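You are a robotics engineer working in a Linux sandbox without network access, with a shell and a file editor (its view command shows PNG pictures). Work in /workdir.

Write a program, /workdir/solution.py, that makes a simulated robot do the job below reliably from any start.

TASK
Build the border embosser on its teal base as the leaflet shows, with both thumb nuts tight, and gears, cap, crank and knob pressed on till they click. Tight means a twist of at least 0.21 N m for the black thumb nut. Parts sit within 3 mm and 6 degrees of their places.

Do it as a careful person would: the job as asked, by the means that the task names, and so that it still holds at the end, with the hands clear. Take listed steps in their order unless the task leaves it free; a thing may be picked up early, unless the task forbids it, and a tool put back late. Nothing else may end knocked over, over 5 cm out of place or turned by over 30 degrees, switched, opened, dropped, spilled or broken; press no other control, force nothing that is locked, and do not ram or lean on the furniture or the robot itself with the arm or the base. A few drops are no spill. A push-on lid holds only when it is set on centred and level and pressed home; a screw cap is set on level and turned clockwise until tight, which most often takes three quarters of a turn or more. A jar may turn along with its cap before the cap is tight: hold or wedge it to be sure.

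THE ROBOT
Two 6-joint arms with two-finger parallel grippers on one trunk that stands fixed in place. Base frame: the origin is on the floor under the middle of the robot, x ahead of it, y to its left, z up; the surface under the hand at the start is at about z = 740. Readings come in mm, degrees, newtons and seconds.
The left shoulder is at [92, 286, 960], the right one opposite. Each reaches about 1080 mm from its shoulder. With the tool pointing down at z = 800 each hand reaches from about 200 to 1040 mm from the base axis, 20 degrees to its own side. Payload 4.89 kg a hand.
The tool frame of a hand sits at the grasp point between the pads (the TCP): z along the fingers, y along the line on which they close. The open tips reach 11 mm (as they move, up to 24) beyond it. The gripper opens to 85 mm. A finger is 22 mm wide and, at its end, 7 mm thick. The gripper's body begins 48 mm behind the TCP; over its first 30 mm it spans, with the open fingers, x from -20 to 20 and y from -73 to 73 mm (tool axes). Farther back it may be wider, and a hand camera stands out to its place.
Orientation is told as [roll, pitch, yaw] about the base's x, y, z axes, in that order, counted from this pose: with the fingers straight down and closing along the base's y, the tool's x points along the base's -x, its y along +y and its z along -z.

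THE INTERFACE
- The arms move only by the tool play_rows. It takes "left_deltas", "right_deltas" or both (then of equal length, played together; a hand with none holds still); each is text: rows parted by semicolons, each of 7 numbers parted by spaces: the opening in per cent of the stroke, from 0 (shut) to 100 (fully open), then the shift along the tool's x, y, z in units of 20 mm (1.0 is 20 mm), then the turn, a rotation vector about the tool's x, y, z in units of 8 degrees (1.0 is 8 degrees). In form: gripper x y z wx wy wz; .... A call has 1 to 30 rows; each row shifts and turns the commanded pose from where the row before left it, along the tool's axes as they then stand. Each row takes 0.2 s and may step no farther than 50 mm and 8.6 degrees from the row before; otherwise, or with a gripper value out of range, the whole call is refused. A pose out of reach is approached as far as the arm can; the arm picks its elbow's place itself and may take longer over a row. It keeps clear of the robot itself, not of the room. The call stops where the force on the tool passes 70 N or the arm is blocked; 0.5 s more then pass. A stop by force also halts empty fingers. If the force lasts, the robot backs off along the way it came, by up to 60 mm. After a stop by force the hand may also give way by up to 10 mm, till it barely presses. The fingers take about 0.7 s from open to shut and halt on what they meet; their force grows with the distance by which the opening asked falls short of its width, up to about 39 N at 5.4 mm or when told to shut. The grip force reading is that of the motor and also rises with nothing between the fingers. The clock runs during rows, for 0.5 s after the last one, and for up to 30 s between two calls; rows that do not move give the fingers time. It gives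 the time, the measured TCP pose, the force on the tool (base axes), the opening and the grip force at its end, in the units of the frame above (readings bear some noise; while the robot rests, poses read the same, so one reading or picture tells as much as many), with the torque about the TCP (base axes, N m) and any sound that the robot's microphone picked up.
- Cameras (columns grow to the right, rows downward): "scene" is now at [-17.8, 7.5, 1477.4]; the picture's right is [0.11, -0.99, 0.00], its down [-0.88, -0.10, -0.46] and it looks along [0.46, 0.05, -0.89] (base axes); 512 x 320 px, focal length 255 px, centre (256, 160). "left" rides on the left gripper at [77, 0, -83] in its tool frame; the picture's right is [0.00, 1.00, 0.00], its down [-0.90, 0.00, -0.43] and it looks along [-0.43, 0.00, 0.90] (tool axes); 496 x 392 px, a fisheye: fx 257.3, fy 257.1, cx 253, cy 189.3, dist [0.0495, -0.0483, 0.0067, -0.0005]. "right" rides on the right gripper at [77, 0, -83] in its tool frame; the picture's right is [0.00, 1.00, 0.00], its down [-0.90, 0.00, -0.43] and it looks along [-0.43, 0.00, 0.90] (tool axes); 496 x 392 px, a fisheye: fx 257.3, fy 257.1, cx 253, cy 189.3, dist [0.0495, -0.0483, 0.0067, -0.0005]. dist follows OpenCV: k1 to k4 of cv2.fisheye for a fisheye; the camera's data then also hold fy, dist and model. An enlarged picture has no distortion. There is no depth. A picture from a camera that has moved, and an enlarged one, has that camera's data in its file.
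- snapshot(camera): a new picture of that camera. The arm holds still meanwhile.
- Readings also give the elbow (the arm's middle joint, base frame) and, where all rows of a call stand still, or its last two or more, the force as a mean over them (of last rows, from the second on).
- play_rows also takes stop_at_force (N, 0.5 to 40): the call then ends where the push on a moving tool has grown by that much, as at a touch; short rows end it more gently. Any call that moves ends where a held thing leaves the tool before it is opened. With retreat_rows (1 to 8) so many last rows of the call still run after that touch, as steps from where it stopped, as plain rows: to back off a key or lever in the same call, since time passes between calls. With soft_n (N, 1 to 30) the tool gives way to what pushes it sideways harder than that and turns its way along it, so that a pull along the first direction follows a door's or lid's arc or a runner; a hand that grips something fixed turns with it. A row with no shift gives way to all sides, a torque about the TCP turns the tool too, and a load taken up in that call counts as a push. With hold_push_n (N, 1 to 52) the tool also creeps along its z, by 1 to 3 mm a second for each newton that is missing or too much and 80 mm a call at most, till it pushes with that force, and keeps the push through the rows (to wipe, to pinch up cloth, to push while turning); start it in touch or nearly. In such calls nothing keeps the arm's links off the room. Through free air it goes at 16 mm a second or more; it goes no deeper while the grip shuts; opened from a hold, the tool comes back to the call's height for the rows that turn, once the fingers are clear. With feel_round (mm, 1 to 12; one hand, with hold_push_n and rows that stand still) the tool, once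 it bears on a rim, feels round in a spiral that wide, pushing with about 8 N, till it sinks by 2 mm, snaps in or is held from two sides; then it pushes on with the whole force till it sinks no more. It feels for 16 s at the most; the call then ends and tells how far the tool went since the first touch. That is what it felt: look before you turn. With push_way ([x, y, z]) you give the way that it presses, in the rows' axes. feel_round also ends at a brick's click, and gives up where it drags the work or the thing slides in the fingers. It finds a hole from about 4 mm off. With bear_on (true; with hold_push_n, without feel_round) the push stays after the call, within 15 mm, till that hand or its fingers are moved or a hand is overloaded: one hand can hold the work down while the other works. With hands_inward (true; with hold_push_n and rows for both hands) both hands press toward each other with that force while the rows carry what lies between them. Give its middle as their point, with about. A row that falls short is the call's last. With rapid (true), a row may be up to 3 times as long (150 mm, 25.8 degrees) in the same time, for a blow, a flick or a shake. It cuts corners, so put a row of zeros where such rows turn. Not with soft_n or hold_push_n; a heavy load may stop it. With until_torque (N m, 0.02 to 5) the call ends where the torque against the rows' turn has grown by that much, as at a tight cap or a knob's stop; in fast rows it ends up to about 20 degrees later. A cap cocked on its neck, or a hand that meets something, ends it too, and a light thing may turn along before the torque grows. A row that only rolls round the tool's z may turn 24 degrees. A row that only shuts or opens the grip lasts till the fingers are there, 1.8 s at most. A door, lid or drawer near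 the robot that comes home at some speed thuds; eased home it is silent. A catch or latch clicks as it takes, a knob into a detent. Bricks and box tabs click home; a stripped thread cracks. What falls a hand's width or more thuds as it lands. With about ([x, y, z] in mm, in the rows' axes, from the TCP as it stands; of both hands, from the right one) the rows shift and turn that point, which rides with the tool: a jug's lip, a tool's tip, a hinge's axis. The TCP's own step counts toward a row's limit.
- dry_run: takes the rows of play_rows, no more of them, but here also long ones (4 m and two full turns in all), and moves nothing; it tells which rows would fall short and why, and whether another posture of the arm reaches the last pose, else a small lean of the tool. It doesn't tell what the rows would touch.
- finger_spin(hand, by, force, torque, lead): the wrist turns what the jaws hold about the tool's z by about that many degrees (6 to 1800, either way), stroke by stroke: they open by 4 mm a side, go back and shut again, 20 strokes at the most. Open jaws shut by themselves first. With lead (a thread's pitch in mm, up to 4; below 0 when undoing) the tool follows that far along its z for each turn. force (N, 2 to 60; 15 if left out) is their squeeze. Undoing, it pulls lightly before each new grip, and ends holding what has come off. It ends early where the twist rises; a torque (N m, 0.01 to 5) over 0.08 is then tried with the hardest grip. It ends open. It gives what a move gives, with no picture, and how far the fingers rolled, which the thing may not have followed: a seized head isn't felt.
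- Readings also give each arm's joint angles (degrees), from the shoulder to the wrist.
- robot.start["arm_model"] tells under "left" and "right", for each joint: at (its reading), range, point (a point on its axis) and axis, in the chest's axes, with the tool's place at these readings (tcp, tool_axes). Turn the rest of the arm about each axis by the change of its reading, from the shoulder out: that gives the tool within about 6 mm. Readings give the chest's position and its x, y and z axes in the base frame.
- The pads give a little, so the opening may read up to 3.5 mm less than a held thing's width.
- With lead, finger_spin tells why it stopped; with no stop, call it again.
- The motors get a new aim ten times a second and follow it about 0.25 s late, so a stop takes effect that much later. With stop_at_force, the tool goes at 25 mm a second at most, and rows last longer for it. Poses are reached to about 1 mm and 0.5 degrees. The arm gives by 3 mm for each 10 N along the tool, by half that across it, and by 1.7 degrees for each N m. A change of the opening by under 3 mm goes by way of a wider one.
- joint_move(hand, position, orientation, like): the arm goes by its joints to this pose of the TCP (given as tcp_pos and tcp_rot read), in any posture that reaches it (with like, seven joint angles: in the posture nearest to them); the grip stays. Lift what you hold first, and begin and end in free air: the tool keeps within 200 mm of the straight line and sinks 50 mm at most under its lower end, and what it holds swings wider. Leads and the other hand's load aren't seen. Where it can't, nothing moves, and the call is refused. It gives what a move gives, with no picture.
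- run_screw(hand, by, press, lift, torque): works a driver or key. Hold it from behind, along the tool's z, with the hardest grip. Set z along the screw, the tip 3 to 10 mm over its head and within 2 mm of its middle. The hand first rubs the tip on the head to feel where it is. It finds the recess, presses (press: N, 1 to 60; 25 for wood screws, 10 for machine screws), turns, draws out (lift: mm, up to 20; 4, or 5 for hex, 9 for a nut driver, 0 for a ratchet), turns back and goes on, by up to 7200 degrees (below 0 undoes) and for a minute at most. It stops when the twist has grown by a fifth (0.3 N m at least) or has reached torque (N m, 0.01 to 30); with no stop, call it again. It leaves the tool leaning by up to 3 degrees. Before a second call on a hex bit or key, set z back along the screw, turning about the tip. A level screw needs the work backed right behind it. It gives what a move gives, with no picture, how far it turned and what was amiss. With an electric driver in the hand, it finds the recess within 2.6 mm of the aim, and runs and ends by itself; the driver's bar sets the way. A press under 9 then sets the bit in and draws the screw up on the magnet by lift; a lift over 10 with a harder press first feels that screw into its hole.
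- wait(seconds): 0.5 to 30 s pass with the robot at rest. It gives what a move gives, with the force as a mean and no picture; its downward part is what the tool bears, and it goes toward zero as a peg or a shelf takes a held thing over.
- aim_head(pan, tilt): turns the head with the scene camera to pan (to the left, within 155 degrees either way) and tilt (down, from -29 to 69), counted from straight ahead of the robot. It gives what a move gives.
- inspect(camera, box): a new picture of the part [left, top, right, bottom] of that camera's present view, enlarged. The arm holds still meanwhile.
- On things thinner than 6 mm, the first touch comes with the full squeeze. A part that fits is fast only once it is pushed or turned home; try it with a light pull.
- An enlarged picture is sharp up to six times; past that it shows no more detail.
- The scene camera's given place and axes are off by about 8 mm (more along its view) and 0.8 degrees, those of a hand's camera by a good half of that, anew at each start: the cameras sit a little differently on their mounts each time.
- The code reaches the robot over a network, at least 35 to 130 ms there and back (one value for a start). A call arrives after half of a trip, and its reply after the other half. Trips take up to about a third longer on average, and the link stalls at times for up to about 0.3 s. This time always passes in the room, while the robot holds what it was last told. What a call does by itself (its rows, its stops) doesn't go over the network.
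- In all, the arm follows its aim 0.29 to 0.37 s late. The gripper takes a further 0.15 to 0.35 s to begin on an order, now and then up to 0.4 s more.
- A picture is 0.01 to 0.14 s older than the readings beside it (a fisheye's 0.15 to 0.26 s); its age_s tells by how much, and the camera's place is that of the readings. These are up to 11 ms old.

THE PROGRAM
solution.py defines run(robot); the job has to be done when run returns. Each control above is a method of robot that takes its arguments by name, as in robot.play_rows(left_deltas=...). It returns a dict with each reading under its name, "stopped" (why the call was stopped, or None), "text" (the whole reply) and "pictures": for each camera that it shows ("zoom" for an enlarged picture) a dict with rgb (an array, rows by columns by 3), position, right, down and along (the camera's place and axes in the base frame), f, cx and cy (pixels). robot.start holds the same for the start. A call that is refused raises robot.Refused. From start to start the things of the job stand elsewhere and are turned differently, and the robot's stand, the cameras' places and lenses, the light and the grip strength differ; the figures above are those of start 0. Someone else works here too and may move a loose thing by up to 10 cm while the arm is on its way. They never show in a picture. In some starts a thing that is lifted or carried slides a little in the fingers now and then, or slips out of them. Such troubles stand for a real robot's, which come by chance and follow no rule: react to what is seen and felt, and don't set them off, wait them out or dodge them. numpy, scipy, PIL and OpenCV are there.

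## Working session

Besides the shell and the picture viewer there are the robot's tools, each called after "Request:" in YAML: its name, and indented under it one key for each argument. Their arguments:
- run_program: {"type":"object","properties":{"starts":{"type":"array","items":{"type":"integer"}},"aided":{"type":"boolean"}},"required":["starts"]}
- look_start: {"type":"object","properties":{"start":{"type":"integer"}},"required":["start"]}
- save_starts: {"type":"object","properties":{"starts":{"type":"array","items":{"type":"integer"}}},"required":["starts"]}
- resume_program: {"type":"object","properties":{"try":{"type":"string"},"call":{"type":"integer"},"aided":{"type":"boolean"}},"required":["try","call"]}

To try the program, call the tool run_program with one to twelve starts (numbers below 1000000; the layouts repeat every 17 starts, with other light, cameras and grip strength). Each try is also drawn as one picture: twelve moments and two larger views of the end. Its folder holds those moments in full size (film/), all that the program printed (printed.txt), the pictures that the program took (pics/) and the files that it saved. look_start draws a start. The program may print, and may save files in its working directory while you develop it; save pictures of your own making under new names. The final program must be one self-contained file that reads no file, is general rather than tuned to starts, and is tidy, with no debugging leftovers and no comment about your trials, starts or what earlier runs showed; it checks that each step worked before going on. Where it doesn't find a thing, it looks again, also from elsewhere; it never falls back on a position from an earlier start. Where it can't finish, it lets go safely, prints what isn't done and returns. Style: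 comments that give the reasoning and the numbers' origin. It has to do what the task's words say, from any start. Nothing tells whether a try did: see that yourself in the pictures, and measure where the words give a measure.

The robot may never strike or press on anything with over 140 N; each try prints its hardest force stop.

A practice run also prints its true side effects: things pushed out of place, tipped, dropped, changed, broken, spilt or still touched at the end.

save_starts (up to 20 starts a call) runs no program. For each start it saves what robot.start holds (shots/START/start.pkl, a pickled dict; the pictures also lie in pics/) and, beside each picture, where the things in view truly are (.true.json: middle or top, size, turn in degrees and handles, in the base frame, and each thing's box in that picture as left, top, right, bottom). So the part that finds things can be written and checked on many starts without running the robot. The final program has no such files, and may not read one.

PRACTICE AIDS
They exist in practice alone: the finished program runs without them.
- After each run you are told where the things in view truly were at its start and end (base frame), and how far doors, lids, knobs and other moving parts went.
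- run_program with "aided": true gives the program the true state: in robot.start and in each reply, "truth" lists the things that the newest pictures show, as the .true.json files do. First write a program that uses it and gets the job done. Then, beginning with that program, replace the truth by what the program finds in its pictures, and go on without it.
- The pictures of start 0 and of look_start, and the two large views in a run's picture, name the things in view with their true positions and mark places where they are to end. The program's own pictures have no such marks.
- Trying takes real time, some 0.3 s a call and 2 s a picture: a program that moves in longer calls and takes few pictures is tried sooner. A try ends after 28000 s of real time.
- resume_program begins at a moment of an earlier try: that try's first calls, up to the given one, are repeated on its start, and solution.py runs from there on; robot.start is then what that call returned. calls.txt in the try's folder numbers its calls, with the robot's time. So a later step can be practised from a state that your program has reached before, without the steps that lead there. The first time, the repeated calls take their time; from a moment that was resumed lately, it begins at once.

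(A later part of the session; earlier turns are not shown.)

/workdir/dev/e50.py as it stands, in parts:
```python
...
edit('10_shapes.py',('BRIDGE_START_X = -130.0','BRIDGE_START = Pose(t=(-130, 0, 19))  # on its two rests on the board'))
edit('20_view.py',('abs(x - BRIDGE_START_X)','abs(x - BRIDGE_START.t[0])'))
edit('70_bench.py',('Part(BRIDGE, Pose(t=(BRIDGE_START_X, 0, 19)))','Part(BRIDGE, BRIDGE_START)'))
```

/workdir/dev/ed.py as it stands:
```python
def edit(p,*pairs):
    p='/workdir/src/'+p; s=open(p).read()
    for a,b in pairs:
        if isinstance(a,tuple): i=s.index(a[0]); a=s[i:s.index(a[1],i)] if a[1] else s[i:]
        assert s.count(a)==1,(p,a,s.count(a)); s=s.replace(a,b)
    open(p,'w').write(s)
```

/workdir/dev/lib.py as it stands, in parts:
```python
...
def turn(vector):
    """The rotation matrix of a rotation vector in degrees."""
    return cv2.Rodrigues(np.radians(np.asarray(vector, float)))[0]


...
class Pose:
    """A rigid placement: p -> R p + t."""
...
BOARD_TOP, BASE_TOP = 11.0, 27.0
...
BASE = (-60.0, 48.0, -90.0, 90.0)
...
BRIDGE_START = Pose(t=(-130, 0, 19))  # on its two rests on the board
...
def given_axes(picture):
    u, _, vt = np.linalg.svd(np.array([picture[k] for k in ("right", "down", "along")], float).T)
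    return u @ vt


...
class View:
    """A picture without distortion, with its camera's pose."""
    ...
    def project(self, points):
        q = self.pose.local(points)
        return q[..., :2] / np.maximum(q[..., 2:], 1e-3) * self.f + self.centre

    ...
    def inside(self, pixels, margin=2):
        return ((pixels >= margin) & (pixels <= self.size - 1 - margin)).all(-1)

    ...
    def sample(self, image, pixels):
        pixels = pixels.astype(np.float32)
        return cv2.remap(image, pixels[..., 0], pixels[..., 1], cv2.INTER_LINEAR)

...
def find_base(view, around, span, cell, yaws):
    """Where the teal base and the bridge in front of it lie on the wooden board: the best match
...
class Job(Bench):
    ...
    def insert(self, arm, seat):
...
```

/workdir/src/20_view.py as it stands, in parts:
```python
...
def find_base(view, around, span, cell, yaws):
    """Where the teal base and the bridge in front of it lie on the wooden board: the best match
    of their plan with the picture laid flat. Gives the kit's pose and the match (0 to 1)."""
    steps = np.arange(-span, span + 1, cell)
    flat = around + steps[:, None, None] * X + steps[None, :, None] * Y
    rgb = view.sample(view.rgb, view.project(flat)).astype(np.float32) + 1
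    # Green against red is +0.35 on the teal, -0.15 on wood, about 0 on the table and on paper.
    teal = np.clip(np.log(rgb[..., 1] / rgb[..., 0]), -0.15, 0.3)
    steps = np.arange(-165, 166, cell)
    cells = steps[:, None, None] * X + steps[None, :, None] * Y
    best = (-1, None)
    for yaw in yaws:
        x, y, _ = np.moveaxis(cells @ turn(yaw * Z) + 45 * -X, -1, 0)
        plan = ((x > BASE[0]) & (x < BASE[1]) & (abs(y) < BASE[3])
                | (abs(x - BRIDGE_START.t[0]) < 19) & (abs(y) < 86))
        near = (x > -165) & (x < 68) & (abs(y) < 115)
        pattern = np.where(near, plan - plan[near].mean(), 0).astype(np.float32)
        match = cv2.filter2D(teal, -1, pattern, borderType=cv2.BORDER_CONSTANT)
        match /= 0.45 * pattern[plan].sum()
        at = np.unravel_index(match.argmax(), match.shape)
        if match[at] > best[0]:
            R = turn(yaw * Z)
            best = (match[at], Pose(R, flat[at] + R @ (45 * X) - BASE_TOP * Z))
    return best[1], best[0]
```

View /workdir/runs/031_start146/pics/000_scene.png

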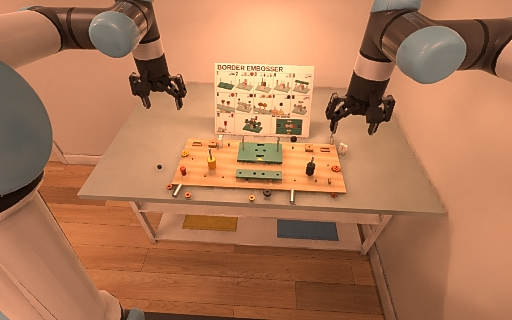

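```bash
cd /workdir && cat src/50_moves.py && cat dev/t71.py
```

```text
# ---------------------------------------------------------------------------------------------
# Getting about
# ---------------------------------------------------------------------------------------------

def gaps_along(arm, poses, width, bodies, load=None, fine=False, enough=30.0):
    """The least gap at each pose between the bodies and the arm with its load."""
    _, _, points, radii = arm.balls(poses, width, fine)
    # The robot feels nothing with its links, and their housings bulge beyond the balls.
    radii[:LINK_BALLS] += 25
    if load:
        # Leave room below the load, in case it slides down in the fingers.
        skin = placed(poses, load.pose(load.shape.skin))
        points = np.concatenate([points, skin, skin - 10 * Z], 1)
        radii = np.concatenate([radii, np.zeros(2 * skin.shape[1])])
    return clearance(points, radii, bodies, enough)


def routes(arm, goal):
    """Places to go by: none, else over the top, else the open room above the arm's own side."""
    def raised(pose, z):
        return pose.shifted(max(z - pose.t[2], 0) * Z)

    def upright(pose, z):
        return Pose(tool_axes(tool_yaw(pose)), raised(pose, z).t)

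    start = arm.pose
    yield []
    # A load is carried low: if it slips, it then does not bounce far.
    for z in ([70, 85] if arm.load else []) + [100, 130, 165, 210, 270, 350]:
        yield [raised(start, z), raised(goal, z)]
    for x, y, z in ((-70, 90, 270), (-60, 250, 300), (-150, 0, 300), (30, 330, 380)):
        hub = Pose(DOWN, (x, arm.sign * y, z))
        yield [hub]
        yield [raised(start, z), hub, raised(goal, z)]
        yield [raised(start, z - 80), upright(start, z), hub,
               upright(goal, z), raised(goal, z - 80)]


def random_routes(arm, goal, leg):
    """Grows two trees of clear legs from both ends by random steps, and yields where they might
    be joined."""
    random = np.random.default_rng(len(arm.misses))
    trees = [[arm.pose]], [[goal]]
    for k in range(500):
        aim = Pose(tool_axes(random.uniform(-180, 180), *random.uniform(-25, 25, 2)),
                   random.uniform((-220, -350, 100), (100, 350, 400)))
        way = min(trees[k % 2], key=lambda way: remoteness(way[-1], aim))
        way = way + blend(way[-1], aim, random.uniform(30, 120), 40)[:1]
        if leg(*way[-2:]) is not None:
            trees[k % 2].append(way)
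            rest = min(trees[1 - k % 2], key=lambda other: remoteness(other[-1], way[-1]))
            if leg(way[-1], rest[-1]) is not None:
                yield (rest + way[::-1] if k % 2 else way + rest[::-1])[1:-1]


def remoteness(a, b):
    """A turn by one degree counts as about one millimetre."""
    return np.linalg.norm(a.t - b.t) + 40 * np.linalg.norm(a.R - b.R)


def clear_paths(arm, goal, bodies, thorough=False):
    """Yields ways that keep 18 mm off things and 28 mm off the robot itself. Near their ends they
    may be as tight as these are."""
    ends, width = (arm.pose, goal), arm.width
    gaps, own_gaps = gaps_along(arm, ends, width, bodies, arm.load), arm.reachable(ends, width)[2]

    def leg(a, b):
        if remoteness(a, b) < 1e-3:
            return []
        for long_way in (False, True):
            dense = blend(a, b, 15, 8.4, long_way)
            ok, roll, own = arm.reachable([a] + dense, width)
            # A hand that stands somewhere awkward has to get out of there.
            if remoteness(a, ends[0]) < 1e-3:
                ok[:np.argmax(ok)] = ok.any()
            if not ok.all() or abs(np.diff(roll)).max() > 60:
                continue
            away = np.linalg.norm(stacked(dense)[1][:, None] - stacked(ends)[1], axis=2)
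            needed = np.minimum((gaps - 1 + 0.05 * away).min(1), 18)
            if ((own[1:] >= np.minimum((own_gaps - 2 + 0.02 * away).min(1), 28)).all()
                    and (gaps_along(arm, dense, width, bodies, arm.load) >= needed).all()):
                return blend(a, b, 45, 8.4, long_way)
        return None

    detours = random_routes(arm, goal, leg) if thorough else []
    for route in itertools.chain(routes(arm, goal), detours):
        stops, path = [ends[0], *route, goal], []
        for poses in map(leg, stops, stops[1:]):
            if poses is None:
                break
            path += poses
        else:
            yield path


def has_way(arm, goal, bodies):
    return next(clear_paths(arm, goal, bodies), None) is not None


def travel(arm, goal, bodies, opening=None, rest=3):
    """Goes there by a clear way, with the fingers at the narrower of their two openings. Three
    rows of rest let the arm stand still for a picture."""
    if opening is not None and opening < arm.opening:
        arm.set_fingers(opening)
    start, paths = arm.pose, itertools.islice(clear_paths(arm, goal, bodies, True), 30)
    path = next((path for path in paths if not path or arm.would_follow(path)), None)
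    stopped = "it has no clear way" if path is None else arm.play(path, rest=rest)
    if stopped or np.linalg.norm(arm.pose.t - goal.t) > 10:
        if path and stopped and ("blocked" in stopped or "force" in stopped):
            # It has met something unknown; the way it came is the only one known to be free.
            reached = np.argmin([remoteness(pose, arm.pose) for pose in path])
            for pose in [start, *path[:reached]][::-1][:3]:
                arm.line(pose)
        if not (stopped and "left the tool" in stopped):
            arm.missed(goal, stopped)
        raise Trouble(f"the {arm.side} hand did not get there: {stopped or 'it fell short'}")
    if opening is not None and opening > arm.opening:
        arm.set_fingers(opening)


def park(arm, bodies):
    if np.linalg.norm(arm.pose.t - arm.home.t) > 20:
        travel(arm, arm.home, bodies, rest=0)


def locate_kit(robot, arms):
    """Finds the kit roughly with the head camera; looks round if it is not in sight."""
    picture = robot.start["pictures"]["scene"]
    for pan, tilt in ((0, 55), (25, 50), (-25, 50), (0, 40), (None, None)):
        view = View(picture, Pose(given_axes(picture), picture["position"]))
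        # The table's top is at about z = 740, and the arms reach from 200 to 1040 mm ahead.
        middle = np.array([600, 0, 740 + BASE_TOP])
        kit, match = find_base(view, middle, 560, 5, range(-180, 180, 4))
        if match > 0.45:
            for arm in arms:
                arm.kit = kit
            return
        if pan is None:
            raise Trouble("the teal base is not in sight")
        arms[0].call("aim_head", pan=pan, tilt=tilt)
        picture = robot.snapshot(camera="scene")["pictures"]["scene"]


# Before the parts are found, keep above the tallest one, a roller that stands on the board.
UNKNOWN_PARTS = Body(Shape([box(*TABLE, 0, 124)], step=100))


def match_marks(view):
    """Moves the view's camera till the base's marks fit. Gives their edges, if most are found."""
    points, tangents = BASE_MARKS
    hidden = view.blockers[0].hides(view.eye, points)
    shifts = square_of_shifts(50, 2)
    support = edge_support(view, points[~hidden], tangents[~hidden], shifts, 4.0)
    shift = shifts[support.sum(1).argmax()]
    view.pose = view.pose.shifted(view.pose.R[:, :2] @ -shift * view.pixel_size(BASE_TOP * Z))
    for reach in (10, 7, 5, 3, 2):
        found, normals, contrast = view.find_edges(points, tangents, reach)
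        contrast[hidden] = 0
        step = pose_step([(view, reach, points, found, normals, contrast)], BASE_TOP * Z,
                         springs([20] * 3, [5] * 3))
        view.pose = step.inverse() @ view.pose
    miss = abs(((view.project(points) - found) * normals).sum(1))
    use = (miss < 1) & (contrast > 4)
    return (points[use], found[use], normals[use]) if use.mean() > 0.6 else None


def base_shift(views, bodies):
    """How the base has slid and turned. No motion is told unless most of its marks are found."""
    shift, fitting = Pose(), []
    standing = [body for body in bodies if body not in LEVELS]
    for reach in (12, 10, 7, 5, 3, 2) if views else ():
        points, tangents = shift(BASE_MARKS[0]), BASE_MARKS[1] @ shift.R.T
        sightings, fitting = [], []
        for view in views:
            seen = unhidden(view, points + Z, view.blockers + standing)
            found, normals, contrast = view.find_edges(points[seen], tangents[seen], reach)
            sightings.append((view, reach, points[seen], found, normals, contrast))
            miss = ((view.project(points[seen]) - found) * normals).sum(1)
            fitting += list((abs(miss) < 1.5) & (contrast > 4))
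        shift = pose_step(sightings, BASE_TOP * Z, springs((5, 5, 1e-3), (1e-3, 1e-3, 3))) @ shift
    note("  marks", sum(fitting), len(fitting))
    return shift if sum(fitting) > max(0.6 * len(fitting), 40) else Pose()


def solve_calibration(arm, shots):
    """Sets the arm's kit frame and errors to what fits all shots. Gives each one's miss (px)."""
    arm.bias = np.mean([v.raw.t + v.raw.R @ CAMERA.t - v.picture["position"] for v, _ in shots], 0)
    # The unknowns and their spreads: the kit's place and yaw, the readings' lean, the mount.
    prior = np.r_[arm.kit.t, arm.kit.yaw, np.zeros(9)]
    spreads = np.array([20, 20, 10, 3, 0.15, 0.15, 0.15, 5, 5, 6, 0.5, 0.5, 0.5])

    def misses(x):
        arm.kit, arm.lean, arm.mount = Pose(turn(x[3] * Z), x[:3]), turn(x[4:7]), x[7:]
        for view, (points, found, normals) in shots:
            view.pose = arm.camera_pose(view.picture, view.raw)
            yield ((view.project(points) - found) * normals).sum(1)

    def errors(x):
        # The points of one view share its pose's noise, so each counts for little, and a far-off
        # one for less still. The spreads count in full: till the hand has turned, they alone
        # tell a shift of the mount from one of the kit.
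        return np.concatenate([(x - prior) / spreads, *(0.5 * np.arcsinh(m) for m in misses(x))])

    return [np.median(abs(m)) for m in misses(least_squares(errors, prior, x_scale=spreads).x)]


def colour_gain(views):
    """The factors that give the board round the base the colour WOOD."""
    wood = []
    for view in views:
        spots = view.on_level(view.grid(4), BOARD_TOP)
        bare = within(spots, BOARD, 8) & ~within(spots, (-170, 75, -115, 115))
        wood.append(view.rgb[::4, ::4][bare])
    return WOOD / np.median(np.concatenate(wood), 0)


def calibrate(arm, twist):
    """Finds the kit's frame and the errors of the arm's camera from views of the base's top, all
    turned by twist. The views differ in turn, tilt, distance and place in the picture, for each
    of these tells one pair of errors apart. Where one is out of reach, the tool leans forward."""
    arm.lean, arm.mount = np.eye(3), np.zeros(6)
    bodies = FIXTURES + [UNKNOWN_PARTS]
    middle, inward, shots = np.array([-6, 0, BASE_TOP]), -arm.sign, []
    for yaw, pitch, distance, off_axis in (
            (0, 15, 380, (0, -10)), (0, 0, 400, (30 * inward, -10)), (0, -25, 285, (0, -8)),
            (0, 0, 400, (-30 * inward, -10)), (85 * inward, 0, 245, (0, -10)),
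            (150 * inward, 10, 300, (0, -8)), (-80 * inward, 0, 300, (0, -15))):
        for forward, share in ((0, 1), (10, 0.9), (20, 0.9), (30, 0.9), (40, 0.9)):
            goal = arm.aimed(middle, turn(-forward * Y) @ tool_axes(yaw + twist, pitch),
                             max(share * distance, 245), off_axis)
            if has_way(arm, goal, bodies):
                break
        else:
            continue
        travel(arm, goal, bodies, opening=STROKE)
        view = arm.look(middle, 215 if shots else 330)
        if not shots:
            shift, match = find_base(view, middle, 200, 2, range(-6, 7, 2))
            if match < 0.4:
                continue
            view.pose = shift.inverse() @ view.pose
        edges = match_marks(view)
        if edges:
            shots.append((view, edges))
            misses = solve_calibration(arm, shots)
    # A good view fits to 0.2 px. One that disagrees with the rest is left out.
    if len(shots) > 5 and max(misses) > 0.45:
        del shots[np.argmax(misses)]
        misses = solve_calibration(arm, shots)
    turns = [wrap(view.raw.yaw - shots[0][0].raw.yaw) for view, _ in shots]
    if len(shots) < 4 or np.median(misses) > 0.5 or np.ptp(turns) < 70:
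        raise Trouble(f"the {arm.side} camera could not be calibrated on the base")
    arm.gain = colour_gain([view for view, _ in shots])
    note("calibrated", arm.side, len(shots), np.array(misses), arm.kit.t, turn_vector(arm.lean), arm.mount)


def go_and_look(arm, target, size, distance, yaw, bodies, asides):
    """A picture of the target with the hand turned to about this yaw, from one of these angles
    aside (0 is from straight above). Gives None if the arm has no such view."""
    for forward, by, farther, aside in itertools.product(
            (0, 20, -20), (0, 60, -60, 120, -120), (1, 1.3), asides):
        R = turn(forward * Y) @ tool_axes(yaw + by, 10)
        goal = arm.aimed(target, R, distance * farther, (aside, 0 if aside else -15))
        eye, top = goal(CAMERA.t), (target + 8 * Z)[None]
        if (arm.reachable([goal])[0][0] and gaps_along(arm, [goal], STROKE, bodies)[0] > 15
                and all(remoteness(goal, miss) > 40 for miss, _ in arm.misses)
                and not any(b.hides(eye, top)[0] and b.shape.distance(b.pose.local(top))[0] > 10
                            for b in bodies)
                and has_way(arm, goal, bodies)):
            travel(arm, goal, bodies, opening=STROKE)
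            return arm.look(target, size)
    return None


def view_pair(arm, target, size, distance, yaw, bodies):
    """Pictures from above and from aside, which together tell heights and tilts."""
    views = [go_and_look(arm, target, size, distance, yaw, bodies, asides)
             for asides in ((0,), (28 * arm.sign, -28 * arm.sign))]
    return [view for view in views if view]


import sys,json,glob,os; sys.path.insert(0,'/workdir/dev')
from lib import *
import lib
S=pickle.load(open('/workdir/shots/128/start.pkl','rb'))
def load(f):
    p=json.load(open(f)); p['rgb']=cv2.imread(f[:-4]+'png')[...,::-1]; p['position']=np.array(p['position']); return p
def new(arm, shots):
    arm.bias = np.mean([v.raw.t + v.raw.R @ CAMERA.t - v.picture["position"] for v, _ in shots], 0)
    prior = np.r_[arm.kit.t, arm.kit.yaw, np.zeros(9)]
    spread = np.array([20, 20, 10, 3, 0.15, 0.15, 0.15, 5, 5, 6, 0.5, 0.5, 0.5])
    def misses(x):
        arm.kit, arm.lean, arm.mount = Pose(turn(x[3] * Z), x[:3]), turn(x[4:7]), x[7:]
        for view, _ in shots:
            view.pose = arm.camera_pose(view.picture, view.raw)
        return np.concatenate([((view.project(points) - found) * normals).sum(1) for view, (points, found, normals) in shots])
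    def errors(x):
        return np.r_[(x - prior) / spread, 0.5 * np.arcsinh(misses(x))]
    m=misses(least_squares(errors, prior, x_scale=spread).x)
    k=np.cumsum([len(e[0]) for _,e in shots])[:-1]
    arm.per=[np.median(abs(q)) for q in np.split(m,k)]
    return np.median(abs(m))
for d in sorted(sum([glob.glob(f'/workdir/runs/{a}*') for a in sys.argv[1:]],[])):
  for name,solve in (('src',solve_calibration),):
    class R: start=dict(S,pictures=dict(S['pictures'],scene=load(d+'/pics/000_scene.json')))
    job=Job(R); locate_kit(R,job.arms); arm=job.arms[0]; arm.per=[]
    middle=np.array([-6,0,BASE_TOP]); shots=[]; worst=0
    for f in sorted(glob.glob(d+'/pics/*zoom.json'))[:7]:
        p=load(f)
        Rr=given_axes(p)@CAMERA.R.T; raw=Pose(Rr,p['position']-Rr@CAMERA.t)
        view=View(p,arm.camera_pose(p,raw),1.0,finger_bodies(arm.kit.inverse()@raw,85)); view.picture,view.raw=p,raw
        if not shots:
            shift,match=find_base(view,middle,200,2,range(-6,7,2))
            if match<0.4: continue
            view.pose=shift.inverse()@view.pose
        e=match_marks(view)
        if e:
            shots.append((view,e)); miss=solve(arm,shots); worst=max(worst,abs(arm.mount[:3]).max())
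    if len(shots)>5 and max(miss)>0.45: print('drop',np.array(miss)); del shots[np.argmax(miss)]; miss=solve(arm,shots)
    print(os.path.basename(d),name,len(shots),np.array(miss),'worst %.1f'%worst,arm.kit.t.round(1),round(arm.kit.yaw,2),arm.mount.round(1),np.array(arm.per),flush=True)
```

```bash
cd /workdir && export OMP_NUM_THREADS=1 && cat > dev/t72.py <<'EOF'
import sys,json,glob,os; sys.path.insert(0,'/workdir/dev')
from lib import *
def load(f):
    p=json.load(open(f)); p['rgb']=cv2.imread(f[:-4]+'png')[...,::-1]; p['position']=np.array(p['position']); return p
def fb(view, around, span, cell, yaws, mode):
    steps = np.arange(-span, span + 1, cell)
    flat = around + steps[:, None, None] * X + steps[None, :, None] * Y
    rgb = view.sample(view.rgb, view.project(flat)).astype(np.float32) + 1
    g=np.log(rgb[..., 1] / rgb[..., 0])
    if mode==0: teal = np.clip(g, -0.15, 0.3)
    else:
        whole=view.rgb.astype(np.float32)+1
        med=np.median(np.log(whole[...,1]/whole[...,0]))
        teal=np.clip(g-med,-0.15,0.4)*view.inside(view.project(flat))
    teal=teal.astype(np.float32)
    steps = np.arange(-165, 166, cell)
    cells = steps[:, None, None] * X + steps[None, :, None] * Y
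    best=np.full(teal.shape,-1.0); by=np.zeros(teal.shape)
    for yaw in yaws:
        x, y, _ = np.moveaxis(cells @ turn(yaw * Z) + 45 * -X, -1, 0)
        plan = ((x > BASE[0]) & (x < BASE[1]) & (abs(y) < BASE[3]) | (abs(x - BRIDGE_START.t[0]) < 19) & (abs(y) < 86))
        near = (x > -165) & (x < 68) & (abs(y) < 115)
        pattern = np.where(near, plan - plan[near].mean(), 0).astype(np.float32)
        match = cv2.filter2D(teal, -1, pattern, borderType=cv2.BORDER_CONSTANT)/(0.45 * pattern[plan].sum())
        by=np.where(match>best,yaw,by); best=np.maximum(best,match)
    at=np.unravel_index(best.argmax(),best.shape)
    far=np.linalg.norm(flat-flat[at],axis=2)>120
    return best[at],best[far].max(),flat[at][:2],by[at],(med if mode else 0)
seen=set()
for d in sorted(glob.glob('/workdir/runs/0[123]*_start*'),reverse=True):
    s=d.split('start')[1]
    if s in seen or not os.path.exists(d+'/pics/000_scene.json'): continue
    seen.add(s)
    p=load(d+'/pics/000_scene.json')
    view = View(p, Pose(given_axes(p), p["position"]))
    a=fb(view,np.array([600,0,740+BASE_TOP]),560,5,range(-180,180,4),0)
    b=fb(view,np.array([600,0,740+BASE_TOP]),560,5,range(-180,180,4),1)
    print(s,'old %.2f/%.2f new %.2f/%.2f med %.2f'%(a[0],a[1],b[0],b[1],b[4]),'DIFF' if abs(a[2]-b[2]).max()>6 or abs(a[3]-b[3])>4 else '',flush=True)
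EOF
time python3 dev/t72.py > tmp/t72.txt; sort -k3 tmp/t72.txt | head -12; echo; sort -k5 tmp/t72.txt | head -8;  sort -k5 tmp/t72.txt | tail -3; grep DIFF tmp/t72.txt; wc -l tmp/t72.txt; awk '{split($5,a,"/"); print a[2]}' tmp/t72.txt | sort | tail -4
```

```text
146 old 0.26/0.13 new 0.73/0.41 med -0.39 
140 old 0.52/0.29 new 0.85/0.39 med 0.11 
106 old 0.61/0.37 new 0.76/0.40 med 0.03 
108 old 0.67/0.26 new 0.74/0.31 med 0.01 
111 old 0.68/0.30 new 0.75/0.30 med 0.02 
137 old 0.69/0.29 new 0.73/0.31 med 0.00 
121 old 0.69/0.30 new 0.74/0.31 med 0.02 
82 old 0.69/0.32 new 0.78/0.32 med 0.04 
128 old 0.69/0.34 new 0.71/0.36 med -0.02 
122 old 0.70/0.25 new 0.76/0.27 med -0.09 
102 old 0.70/0.26 new 0.76/0.29 med -0.07 
124 old 0.70/0.27 new 0.71/0.29 med -0.02 

124 old 0.70/0.27 new 0.71/0.29 med -0.02 
128 old 0.69/0.34 new 0.71/0.36 med -0.02 
73 old 0.71/0.26 new 0.72/0.28 med -0.02 
125 old 0.71/0.24 new 0.73/0.26 med -0.02 
137 old 0.69/0.29 new 0.73/0.31 med 0.00 
146 old 0.26/0.13 new 0.73/0.41 med -0.39 
147 old 0.73/0.28 new 0.74/0.29 med -0.03 
127 old 0.71/0.25 new 0.74/0.29 med -0.08 
140 old 0.52/0.29 new 0.85/0.39 med 0.11 
100 old 0.81/0.28 new 0.89/0.30 med -0.01 
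145 old 0.74/0.33 new 0.89/0.35 med 0.01 
57 tmp/t72.txt
0.40
0.41
0.43
0.46
real	0m27.346s
user	0m26.818s
sys	0m0.227s
```

```bash
cd /workdir && cat > tmp/e.py <<'EOF'
import sys; sys.path.insert(0,'/workdir/dev')
from ed import edit
edit('20_view.py',
('''    rgb = view.sample(view.rgb, view.project(flat)).astype(np.float32) + 1
    # Green against red is +0.35 on the teal, -0.15 on wood, about 0 on the table and on paper.
    teal = np.clip(np.log(rgb[..., 1] / rgb[..., 0]), -0.15, 0.3)
''','''    # Green against red is +0.35 on the teal, -0.15 on wood, about 0 on the table and on paper.
    # A colour cast shifts them all alike, so they count from the picture's usual value.
    green = np.log((view.rgb[..., 1] + 1.0) / (view.rgb[..., 0] + 1.0)).astype(np.float32)
    teal = np.clip(view.sample(green - np.median(green), view.project(flat)), -0.15, 0.4)
'''))
edit('50_moves.py',('''        if match > 0.45:
''','''        if match > 0.55:
'''))
EOF
python3 tmp/e.py && ./build.sh dev/r1.py && cat src/00_head.py && cat dev/hook.py dev/r1.py
```

```text
"""Builds the border embosser on its teal base, in the order of its leaflet.

All lengths are mm, all angles degrees. Unless told otherwise, places are in the kit's frame:
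its origin lies on the table under the middle of the base's two round holes, x points along the
base's yellow arrow, z up. Each arm finds this frame with its own camera, so that the errors
of its readings and of its camera's mount drop out.
"""
import itertools
from collections import Counter
from functools import cache, cached_property

import cv2
import numpy as np
from scipy import ndimage
from scipy.optimize import least_squares
from scipy.spatial.transform import Rotation

X, Y, Z = np.eye(3)


class Trouble(Exception):
    """A step did not work out."""


class NotFound(Trouble):
    """A part is nowhere to be seen."""


def unit(v):
    v = np.asarray(v, float)
    return v / np.maximum(np.linalg.norm(v, axis=-1, keepdims=True), 1e-9)


def turn(vector):
    """The rotation matrix of a rotation vector in degrees."""
    return cv2.Rodrigues(np.radians(np.asarray(vector, float)))[0]


def turn_vector(R):
    return np.degrees(Rotation.from_matrix(R).as_rotvec())


def angle_between(a, b):
    return np.degrees(np.arccos(np.clip(np.sum(unit(a) * unit(b), -1), -1, 1)))


def heading(v):
    return np.degrees(np.arctan2(v[1], v[0]))


def wrap(angle, period=360):
    return (angle + period / 2) % period - period / 2


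def spread(lo, hi, step):
    return np.linspace(lo, hi, 1 + int(np.ceil((hi - lo) / step)))


class Pose:
    """A rigid placement: p -> R p + t."""

    def __init__(self, R=None, t=(0, 0, 0)):
        self.R = np.eye(3) if R is None else np.asarray(R, float)
        self.t = np.asarray(t, float)

    def __matmul__(self, other):
        return Pose(self.R @ other.R, self.R @ other.t + self.t)

    def __call__(self, points):
        return np.asarray(points, float) @ self.R.T + self.t

    def local(self, points):
        return (np.asarray(points, float) - self.t) @ self.R

    def inverse(self):
        return Pose(self.R.T, -self.t @ self.R)

    def shifted(self, by):
        return Pose(self.R, self.t + by)

    def turned(self, vector, about):
        R = turn(vector)
        return Pose(R @ self.R, about + R @ (self.t - about))

    @property
    def axis(self):
        return self.R[:, 2]

    @property
    def tilt(self):
        return angle_between(self.axis, Z)

    @property
    def yaw(self):
        return heading(self.R[:, 0])


import pickle, time
np.set_printoptions(suppress=True, precision=2, linewidth=220)
T0 = time.time()
def note(*a):
    print('%5.0f' % (time.time() - T0), 'k%d' % KEPT[0], *[np.round(x, 2) if isinstance(x, (float, np.floating)) else x for x in a], flush=True)
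def pack(v):
    return dict(rgb=cv2.imencode('.png', v.rgb)[1], pic={k: x for k, x in v.picture.items() if k != 'rgb'}, R=v.pose.R, t=v.pose.t, gain=v.gain, side=v.side,
                raw=(v.raw.R, v.raw.t), tool=(v.blockers[0].pose.R, v.blockers[0].pose.t), width=getattr(v, 'width', 85.0))
def unpack(d):
    pic = dict(d['pic'], rgb=cv2.imdecode(d['rgb'], 1))
    v = View(pic, Pose(d['R'], d['t']), d.get('gain', 1.0), finger_bodies(Pose(*d['tool']), d['width'])); v.picture = pic; v.side = d['side']; v.raw = Pose(*d['raw']); v.width = d['width']
    return v
KEPT = [0]
def PL(L): return [(KINDS.index(p.kind), p.pose.R, p.pose.t, p.sharp, p.coloured, p.score) for p in L]
def LP(L):
    out = []
    for i, R, t, *r in L:
        out.append(Part(KINDS[i], Pose(R, t)))
        if r: out[-1].sharp, out[-1].coloured, out[-1].score = r
    return out
def keep(tag, views, part=None, b=None, leading=(), doubted=None):
    KEPT[0] += 1
    pickle.dump((tag, [pack(v) for v in views], part and PL([part])[0], b and dict(loose=PL(b.loose), built=PL(b.built.values()), leading=[views.index(v) for v in leading], doubted=doubted and PL([doubted]))), open(f'k{KEPT[0]:03d}_{tag}.pkl', 'wb'))
class Counted:
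    def __init__(s, robot, n=0): s.r, s.n, s.start, s.Refused = robot, n, robot.start, robot.Refused
    def __getattr__(s, k):
        f = getattr(s.r, k)
        def g(**a):
            s.n += 1; r = f(**a); st = r.get('stopped')
            if st and not any(w in st for w in ('changed', 'it sank', 'rose to the')): print('      STOP', s.n, k, {x: y for x, y in a.items() if 'deltas' not in x}, st[:230], flush=True)
            return r
        return g
def save_state(b, k):
    pickle.dump(dict(k=k, n=b.robot.n, start={x: b.robot.start[x] for x in ('arm_model', 'chest position')}, loose=PL(b.loose), built=PL(b.built.values()),
        arms=[(a.kit.R, a.kit.t, a.lean, a.mount, a.bias, a.gain, a.opening) for a in b.arms]), open(f'state{k}.pkl', 'wb'))
    note('=== step', k, SEATS[k].name if k < len(SEATS) else 'end', 'after call', b.robot.n)
def load_state(robot, path):
    S = pickle.load(open(path, 'rb')); r = Counted(robot, S['n']); r.start = dict(robot.start, **S['start']); b = Job(r)
    b.loose, b.built = LP(S['loose']), dict(zip(SEATS, LP(S['built'])))
    for a, s in zip(b.arms, S["arms"]): R, t, a.lean, a.mount, a.bias, a.gain, a.opening = s; a.kit = Pose(R, t)
    return b, S['k']
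def extra(reply):
    return ' | '.join(l for l in reply['text'].split('\n') if not l.startswith(('left_', 'right_', 'clock', 'chest', 'head pan')))
KINDS = [BUSH, GUIDE, BRASS_ROLLER, BLACK_ROLLER, SPACER, BRIDGE, NUT, ORANGE_GEAR, YELLOW_GEAR, CAP, CRANK, KNOB]
_look = Arm.look
def _look2(self, *a):
    v = _look(self, *a); v.side, v.width = self.side, self.width
    return v
Arm.look = _look2

import traceback
_run = run
_leave = Job.leave
def final_look(self):
    try:
        if len(self.built) == len(SEATS):
            arm = self.arms[0] if np.linalg.norm(self.arms[0].pose.t - self.arms[0].home.t) > 20 else self.arms[1]
            views = view_pair(arm, np.array([0, 0, 115.]), 190, 300, 90 * arm.sign, self.bodies())
            out = []
            for s in SEATS[-7:]:
                p = fit(Part(s.kind, s.pose), views, self.bodies(self.built[s])[1:], springs((2, 2, 2), (1.5, 1.5, 5)))
                out.append(f'{s.kind.name} {(p.pose.t - s.pose.t).round(1)} {p.sharp:.2f}' + (f' yaw {p.pose.yaw:.1f}' if s.kind is CRANK else ''))
            note('FINAL', ' | '.join(out)); keep('final', views, None, self)
    except Trouble as t: print('final look', t)
    _leave(self)
Job.leave = final_look
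def run(robot):
    try:
        _run(Counted(robot))
    except Exception:
        print(traceback.format_exc())
    print(' ' * 2500)
```

View /workdir/runs/031_start146/pics/000_left.png

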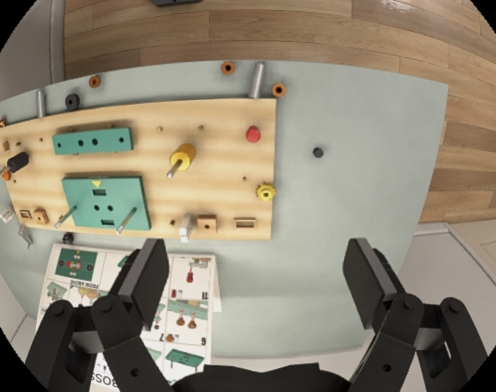

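Request:
save_starts:
  starts: [1000,1001,1002,1003,1004,1005,1006,1007,1008,1009,1010,1011,1012,1013,1014,1015,1016,1017,1018,1019]

```text
shots/1000: start.pkl, pics/000_scene.true.json, pics/000_right.true.json, pics/000_left.true.json
shots/1001: start.pkl, pics/000_scene.true.json, pics/000_right.true.json, pics/000_left.true.json
shots/1002: start.pkl, pics/000_scene.true.json, pics/000_right.true.json, pics/000_left.true.json
shots/1003: start.pkl, pics/000_scene.true.json, pics/000_right.true.json, pics/000_left.true.json
shots/1004: start.pkl, pics/000_scene.true.json, pics/000_right.true.json, pics/000_left.true.json
shots/1005: start.pkl, pics/000_scene.true.json, pics/000_right.true.json, pics/000_left.true.json
shots/1006: start.pkl, pics/000_scene.true.json, pics/000_right.true.json, pics/000_left.true.json
shots/1007: start.pkl, pics/000_scene.true.json, pics/000_right.true.json, pics/000_left.true.json
shots/1008: start.pkl, pics/000_scene.true.json, pics/000_right.true.json, pics/000_left.true.json
shots/1009: start.pkl, pics/000_scene.true.json, pics/000_right.true.json, pics/000_left.true.json
shots/1010: start.pkl, pics/000_scene.true.json, pics/000_right.true.json, pics/000_left.true.json
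shots/1011: start.pkl, pics/000_scene.true.json, pics/000_right.true.json, pics/000_left.true.json
shots/1012: start.pkl, pics/000_scene.true.json, pics/000_right.true.json, pics/000_left.true.json
shots/1013: start.pkl, pics/000_scene.true.json, pics/000_right.true.json, pics/000_left.true.json
shots/1014: start.pkl, pics/000_scene.true.json, pics/000_right.true.json, pics/000_left.true.json
shots/1015: start.pkl, pics/000_scene.true.json, pics/000_right.true.json, pics/000_left.true.json
shots/1016: start.pkl, pics/000_scene.true.json, pics/000_right.true.json, pics/000_left.true.json
shots/1017: start.pkl, pics/000_scene.true.json, pics/000_right.true.json, pics/000_left.true.json
shots/1018: start.pkl, pics/000_scene.true.json, pics/000_right.true.json, pics/000_left.true.json
shots/1019: start.pkl, pics/000_scene.true.json, pics/000_right.true.json, pics/000_left.true.json
```

Request:
save_starts:
  starts: [1020,1021,1022,1023,1024,1025,1026,1027,1028,1029,1030,1031,1032,1033,1034,1035,1036,1037,1038,1039]

```text
shots/1020: start.pkl, pics/000_scene.true.json, pics/000_right.true.json, pics/000_left.true.json
shots/1021: start.pkl, pics/000_scene.true.json, pics/000_right.true.json, pics/000_left.true.json
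shots/1022: start.pkl, pics/000_scene.true.json, pics/000_right.true.json, pics/000_left.true.json
shots/1023: start.pkl, pics/000_scene.true.json, pics/000_right.true.json, pics/000_left.true.json
shots/1024: start.pkl, pics/000_scene.true.json, pics/000_right.true.json, pics/000_left.true.json
shots/1025: start.pkl, pics/000_scene.true.json, pics/000_right.true.json, pics/000_left.true.json
shots/1026: start.pkl, pics/000_scene.true.json, pics/000_right.true.json, pics/000_left.true.json
shots/1027: start.pkl, pics/000_scene.true.json, pics/000_right.true.json, pics/000_left.true.json
shots/1028: start.pkl, pics/000_scene.true.json, pics/000_right.true.json, pics/000_left.true.json
shots/1029: start.pkl, pics/000_scene.true.json, pics/000_right.true.json, pics/000_left.true.json
shots/1030: start.pkl, pics/000_scene.true.json, pics/000_right.true.json, pics/000_left.true.json
shots/1031: start.pkl, pics/000_scene.true.json, pics/000_right.true.json, pics/000_left.true.json
shots/1032: start.pkl, pics/000_scene.true.json, pics/000_right.true.json, pics/000_left.true.json
shots/1033: start.pkl, pics/000_scene.true.json, pics/000_right.true.json, pics/000_left.true.json
shots/1034: start.pkl, pics/000_scene.true.json, pics/000_right.true.json, pics/000_left.true.json
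shots/1035: start.pkl, pics/000_scene.true.json, pics/000_right.true.json, pics/000_left.true.json
shots/1036: start.pkl, pics/000_scene.true.json, pics/000_right.true.json, pics/000_left.true.json
shots/1037: start.pkl, pics/000_scene.true.json, pics/000_right.true.json, pics/000_left.true.json
shots/1038: start.pkl, pics/000_scene.true.json, pics/000_right.true.json, pics/000_left.true.json
shots/1039: start.pkl, pics/000_scene.true.json, pics/000_right.true.json, pics/000_left.true.json
```

Request:
save_starts:
  starts: [1040,1041,1042,1043,1044,1045,1046,1047,1048,1049,1050,1051,1052,1053,1054,1055,1056,1057,1058,1059]

```text
shots/1040: start.pkl, pics/000_scene.true.json, pics/000_right.true.json, pics/000_left.true.json
shots/1041: start.pkl, pics/000_scene.true.json, pics/000_right.true.json, pics/000_left.true.json
shots/1042: start.pkl, pics/000_scene.true.json, pics/000_right.true.json, pics/000_left.true.json
shots/1043: start.pkl, pics/000_scene.true.json, pics/000_right.true.json, pics/000_left.true.json
shots/1044: start.pkl, pics/000_scene.true.json, pics/000_right.true.json, pics/000_left.true.json
shots/1045: start.pkl, pics/000_scene.true.json, pics/000_right.true.json, pics/000_left.true.json
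shots/1046: start.pkl, pics/000_scene.true.json, pics/000_right.true.json, pics/000_left.true.json
shots/1047: start.pkl, pics/000_scene.true.json, pics/000_right.true.json, pics/000_left.true.json
shots/1048: start.pkl, pics/000_scene.true.json, pics/000_right.true.json, pics/000_left.true.json
shots/1049: start.pkl, pics/000_scene.true.json, pics/000_right.true.json, pics/000_left.true.json
shots/1050: start.pkl, pics/000_scene.true.json, pics/000_right.true.json, pics/000_left.true.json
shots/1051: start.pkl, pics/000_scene.true.json, pics/000_right.true.json, pics/000_left.true.json
shots/1052: start.pkl, pics/000_scene.true.json, pics/000_right.true.json, pics/000_left.true.json
shots/1053: start.pkl, pics/000_scene.true.json, pics/000_right.true.json, pics/000_left.true.json
shots/1054: start.pkl, pics/000_scene.true.json, pics/000_right.true.json, pics/000_left.true.json
shots/1055: start.pkl, pics/000_scene.true.json, pics/000_right.true.json, pics/000_left.true.json
shots/1056: start.pkl, pics/000_scene.true.json, pics/000_right.true.json, pics/000_left.true.json
shots/1057: start.pkl, pics/000_scene.true.json, pics/000_right.true.json, pics/000_left.true.json
shots/1058: start.pkl, pics/000_scene.true.json, pics/000_right.true.json, pics/000_left.true.json
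shots/1059: start.pkl, pics/000_scene.true.json, pics/000_right.true.json, pics/000_left.true.json
```

```bash
cd /workdir && export OMP_NUM_THREADS=1 && grep -n "np.median(green)" src/20_view.py && cat > dev/t73.py <<'EOF'
import sys,json,glob,os; sys.path.insert(0,'/workdir/dev')
from lib import *
rows=[]
for d in sorted(glob.glob('/workdir/shots/10[0-5][0-9]')):
    S=pickle.load(open(d+'/start.pkl','rb'))
    p=S['pictures']['scene']
    view = View(p, Pose(given_axes(p), p["position"]))
    kit,match=find_base(view,np.array([600,0,740+BASE_TOP]),560,5,range(-180,180,4))
    out=[os.path.basename(d),'%.2f'%match]
    for c in ('scene','left','right'):
        im=S['pictures'][c]['rgb'].astype(float)
        if c!='scene': im=im[40:240,80:420]
        m=np.median(im.reshape(-1,3),0)+1
        out.append('%s rg %+.2f gb %+.2f v %3.0f clip %2.0f%%'%(c[0],np.log(m[0]/m[1]),np.log(m[1]/m[2]),m.mean(),100*(im.max(-1)>250).mean()))
    print(' | '.join(out))
EOF
python3 dev/t73.py
```

```text
186:    teal = np.clip(view.sample(green - np.median(green), view.project(flat)), -0.15, 0.4)
1000 | 0.86 | s rg -0.03 gb +0.07 v 164 clip  2% | l rg -0.04 gb +0.12 v 175 clip  0% | r rg -0.06 gb +0.09 v 151 clip  0%
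1001 | 0.80 | s rg +0.01 gb +0.11 v 170 clip  6% | l rg +0.00 gb +0.15 v 205 clip 28% | r rg -0.07 gb +0.08 v 146 clip  0%
1002 | 0.81 | s rg +0.03 gb +0.08 v 170 clip  5% | l rg -0.01 gb +0.07 v 185 clip  0% | r rg +0.01 gb +0.11 v 182 clip 15%
1003 | 0.82 | s rg -0.03 gb +0.09 v 117 clip  0% | l rg -0.06 gb +0.11 v 190 clip  1% | r rg +0.01 gb +0.11 v 145 clip  0%
1004 | 0.81 | s rg -0.02 gb +0.07 v 163 clip  4% | l rg -0.01 gb +0.14 v 200 clip 18% | r rg +0.00 gb +0.13 v 162 clip  0%
1005 | 0.76 | s rg +0.01 gb +0.10 v 170 clip  3% | l rg +0.01 gb +0.20 v 208 clip 28% | r rg -0.01 gb +0.12 v 182 clip  7%
1006 | 0.77 | s rg +0.04 gb +0.16 v 127 clip  0% | l rg +0.02 gb +0.10 v 166 clip  0% | r rg +0.02 gb +0.16 v 173 clip  0%
1007 | 0.81 | s rg +0.02 gb +0.07 v 179 clip  7% | l rg +0.00 gb +0.18 v 203 clip 25% | r rg +0.01 gb +0.16 v 177 clip  9%
1008 | 0.81 | s rg -0.04 gb +0.07 v 161 clip  0% | l rg -0.02 gb +0.10 v 234 clip 46% | r rg -0.03 gb +0.07 v 174 clip  1%
1009 | 0.76 | s rg +0.02 gb +0.06 v 161 clip  2% | l rg +0.02 gb +0.13 v 203 clip 26% | r rg -0.01 gb +0.09 v 188 clip  6%
1010 | 0.86 | s rg +0.01 gb +0.13 v 124 clip  0% | l rg -0.01 gb +0.13 v 166 clip  0% | r rg -0.01 gb +0.12 v 131 clip  0%
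1011 | 0.76 | s rg +0.01 gb +0.11 v 159 clip  2% | l rg +0.08 gb +0.26 v 188 clip 12% | r rg -0.02 gb +0.14 v 142 clip  0%
1012 | 0.82 | s rg +0.05 gb +0.13 v 162 clip  2% | l rg +0.01 gb +0.20 v 238 clip 67% | r rg +0.04 gb +0.16 v 186 clip 23%
1013 | 0.82 | s rg +0.06 gb +0.09 v 152 clip  1% | l rg +0.10 gb +0.25 v 150 clip  0% | r rg -0.01 gb +0.14 v 157 clip  0%
1014 | 0.79 | s rg -0.06 gb +0.06 v 149 clip  0% | l rg +0.00 gb +0.07 v 182 clip  0% | r rg +0.01 gb +0.10 v 185 clip  6%
1015 | 0.80 | s rg +0.01 gb +0.12 v 131 clip  0% | l rg -0.02 gb +0.06 v 145 clip  0% | r rg -0.05 gb +0.09 v 164 clip  0%
1016 | 0.76 | s rg +0.00 gb +0.13 v 138 clip  0% | l rg +0.02 gb +0.13 v 158 clip  0% | r rg +0.02 gb +0.14 v 153 clip  0%
1017 | 0.71 | s rg -0.01 gb +0.05 v 186 clip 18% | l rg +0.02 gb +0.16 v 202 clip 10% | r rg -0.02 gb +0.08 v 167 clip  0%
1018 | 0.82 | s rg +0.03 gb +0.17 v 138 clip  2% | l rg +0.00 gb +0.12 v 172 clip  9% | r rg -0.01 gb +0.11 v 161 clip  1%
1019 | 0.82 | s rg +0.01 gb +0.10 v 138 clip  0% | l rg -0.04 gb +0.10 v 175 clip  0% | r rg +0.05 gb +0.17 v 156 clip  0%
1020 | 0.76 | s rg -0.01 gb +0.11 v 151 clip  0% | l rg -0.05 gb +0.07 v 210 clip 19% | r rg -0.02 gb +0.14 v 226 clip 43%
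1021 | 0.85 | s rg -0.03 gb +0.05 v 149 clip  1% | l rg +0.01 gb +0.16 v 176 clip  0% | r rg -0.02 gb +0.10 v 156 clip  0%
1022 | 0.80 | s rg -0.01 gb +0.09 v 163 clip  2% | l rg +0.00 gb +0.17 v 177 clip  0% | r rg -0.01 gb +0.15 v 187 clip 25%
1023 | 0.78 | s rg +0.03 gb +0.05 v 154 clip  2% | l rg -0.05 gb +0.04 v 184 clip  0% | r rg +0.00 gb +0.11 v 165 clip  0%
1024 | 0.71 | s rg +0.05 gb +0.00 v 170 clip  1% | l rg -0.03 gb +0.13 v 195 clip  0% | r rg -0.01 gb +0.11 v 216 clip 29%
1025 | 0.76 | s rg +0.03 gb +0.10 v 145 clip  1% | l rg +0.01 gb +0.13 v 208 clip 23% | r rg -0.01 gb +0.13 v 173 clip  6%
1026 | 0.72 | s rg +0.03 gb +0.10 v 148 clip  4% | l rg +0.01 gb +0.17 v 166 clip  0% | r rg +0.06 gb +0.17 v 151 clip  1%
1027 | 0.82 | s rg -0.03 gb +0.03 v 143 clip  0% | l rg -0.04 gb +0.11 v 181 clip  0% | r rg -0.08 gb +0.06 v 158 clip  0%
1028 | 0.82 | s rg +0.00 gb +0.05 v 155 clip  2% | l rg +0.00 gb +0.18 v 209 clip 35% | r rg -0.04 gb +0.07 v 177 clip  7%
1029 | 0.77 | s rg -0.06 gb +0.00 v 170 clip  2% | l rg -0.08 gb +0.12 v 193 clip  0% | r rg -0.06 gb +0.07 v 185 clip  8%
1030 | 0.82 | s rg +0.04 gb +0.18 v 148 clip  2% | l rg +0.03 gb +0.21 v 171 clip  5% | r rg -0.06 gb +0.14 v 168 clip  7%
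1031 | 0.79 | s rg +0.07 gb +0.11 v 184 clip  8% | l rg +0.00 gb +0.14 v 212 clip 26% | r rg -0.02 gb +0.13 v 210 clip 11%
1032 | 0.70 | s rg -0.01 gb +0.06 v 162 clip  5% | l rg +0.04 gb +0.14 v 198 clip 15% | r rg +0.07 gb +0.13 v 169 clip  3%
1033 | 0.81 | s rg -0.02 gb +0.03 v 160 clip  1% | l rg -0.06 gb +0.02 v 190 clip  0% | r rg +0.02 gb +0.07 v 155 clip  0%
1034 | 0.83 | s rg +0.03 gb +0.07 v 142 clip  0% | l rg +0.07 gb +0.19 v 193 clip 28% | r rg +0.01 gb +0.10 v 150 clip  0%
1035 | 0.82 | s rg -0.01 gb +0.06 v 161 clip  2% | l rg +0.02 gb +0.13 v 212 clip 33% | r rg -0.01 gb +0.08 v 155 clip  0%
1036 | 0.80 | s rg +0.00 gb +0.03 v 156 clip  1% | l rg +0.01 gb +0.06 v 178 clip  0% | r rg +0.00 gb +0.07 v 169 clip  2%
1037 | 0.75 | s rg +0.01 gb +0.04 v 140 clip  0% | l rg -0.02 gb +0.08 v 173 clip  0% | r rg +0.05 gb +0.12 v 171 clip 12%
1038 | 0.80 | s rg -0.03 gb +0.01 v 172 clip  4% | l rg +0.01 gb +0.16 v 196 clip  9% | r rg -0.02 gb +0.09 v 162 clip  0%
1039 | 0.88 | s rg -0.02 gb +0.07 v 144 clip  1% | l rg -0.06 gb +0.10 v 171 clip  0% | r rg -0.05 gb +0.09 v 162 clip  0%
1040 | 0.75 | s rg +0.04 gb +0.07 v 162 clip  4% | l rg -0.03 gb +0.05 v 182 clip  0% | r rg +0.04 gb +0.16 v 174 clip  1%
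1041 | 0.84 | s rg +0.01 gb +0.01 v 135 clip  0% | l rg -0.06 gb +0.13 v 182 clip  3% | r rg -0.05 gb +0.13 v 174 clip  2%
1042 | 0.74 | s rg -0.04 gb +0.07 v 161 clip  2% | l rg -0.01 gb +0.09 v 163 clip  0% | r rg -0.03 gb +0.10 v 146 clip  0%
1043 | 0.80 | s rg -0.04 gb +0.06 v 158 clip  1% | l rg +0.00 gb +0.17 v 215 clip 35% | r rg -0.06 gb +0.10 v 167 clip  0%
1044 | 0.77 | s rg -0.04 gb +0.04 v 157 clip  1% | l rg -0.03 gb +0.14 v 195 clip  1% | r rg +0.00 gb +0.09 v 140 clip  0%
1045 | 0.89 | s rg -0.02 gb +0.04 v 134 clip  0% | l rg +0.06 gb +0.19 v 161 clip  0% | r rg -0.07 gb +0.05 v 151 clip  0%
1046 | 0.87 | s rg +0.03 gb +0.10 v 152 clip  1% | l rg -0.01 gb +0.15 v 183 clip  0% | r rg -0.02 gb +0.09 v 158 clip  0%
1047 | 0.82 | s rg +0.00 gb +0.12 v 146 clip  1% | l rg -0.01 gb +0.22 v 172 clip  0% | r rg -0.04 gb +0.10 v 164 clip  6%
1048 | 0.77 | s rg +0.04 gb +0.10 v 165 clip  4% | l rg +0.02 gb +0.17 v 205 clip 33% | r rg +0.02 gb +0.12 v 166 clip  3%
1049 | 0.81 | s rg +0.01 gb +0.08 v 135 clip  0% | l rg +0.04 gb +0.14 v 172 clip  0% | r rg -0.04 gb +0.08 v 160 clip  0%
1050 | 0.77 | s rg -0.06 gb +0.00 v 159 clip  0% | l rg -0.03 gb +0.09 v 217 clip 27% | r rg -0.02 gb +0.09 v 187 clip  8%
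1051 | 0.80 | s rg -0.01 gb +0.10 v 162 clip  3% | l rg +0.03 gb +0.20 v 176 clip  0% | r rg -0.04 gb +0.15 v 158 clip  0%
1052 | 0.85 | s rg -0.06 gb +0.05 v 135 clip  0% | l rg -0.02 gb +0.13 v 160 clip  0% | r rg -0.06 gb +0.07 v 136 clip  0%
1053 | 0.74 | s rg +0.03 gb +0.12 v 177 clip  5% | l rg -0.02 gb +0.08 v 207 clip 12% | r rg +0.02 gb +0.13 v 187 clip  6%
1054 | 0.71 | s rg -0.04 gb +0.07 v 166 clip  4% | l rg -0.01 gb +0.10 v 196 clip  4% | r rg -0.03 gb +0.12 v 173 clip  0%
1055 | 0.81 | s rg -0.02 gb +0.03 v 151 clip  0% | l rg +0.05 gb +0.21 v 185 clip  9% | r rg -0.03 gb +0.08 v 157 clip  0%
1056 | 0.78 | s rg +0.01 gb +0.08 v 141 clip  0% | l rg -0.06 gb +0.12 v 182 clip  0% | r rg -0.05 gb +0.15 v 177 clip  7%
1057 | 0.76 | s rg -0.03 gb +0.07 v 143 clip  1% | l rg -0.03 gb +0.09 v 139 clip  0% | r rg -0.03 gb +0.13 v 166 clip  0%
1058 | 0.77 | s rg +0.08 gb +0.11 v 158 clip  1% | l rg +0.03 gb +0.19 v 208 clip 23% | r rg -0.03 gb +0.12 v 149 clip  0%
1059 | 0.84 | s rg +0.01 gb +0.09 v 149 clip  0% | l rg +0.00 gb +0.08 v 182 clip  0% | r rg -0.01 gb +0.07 v 136 clip  0%
```

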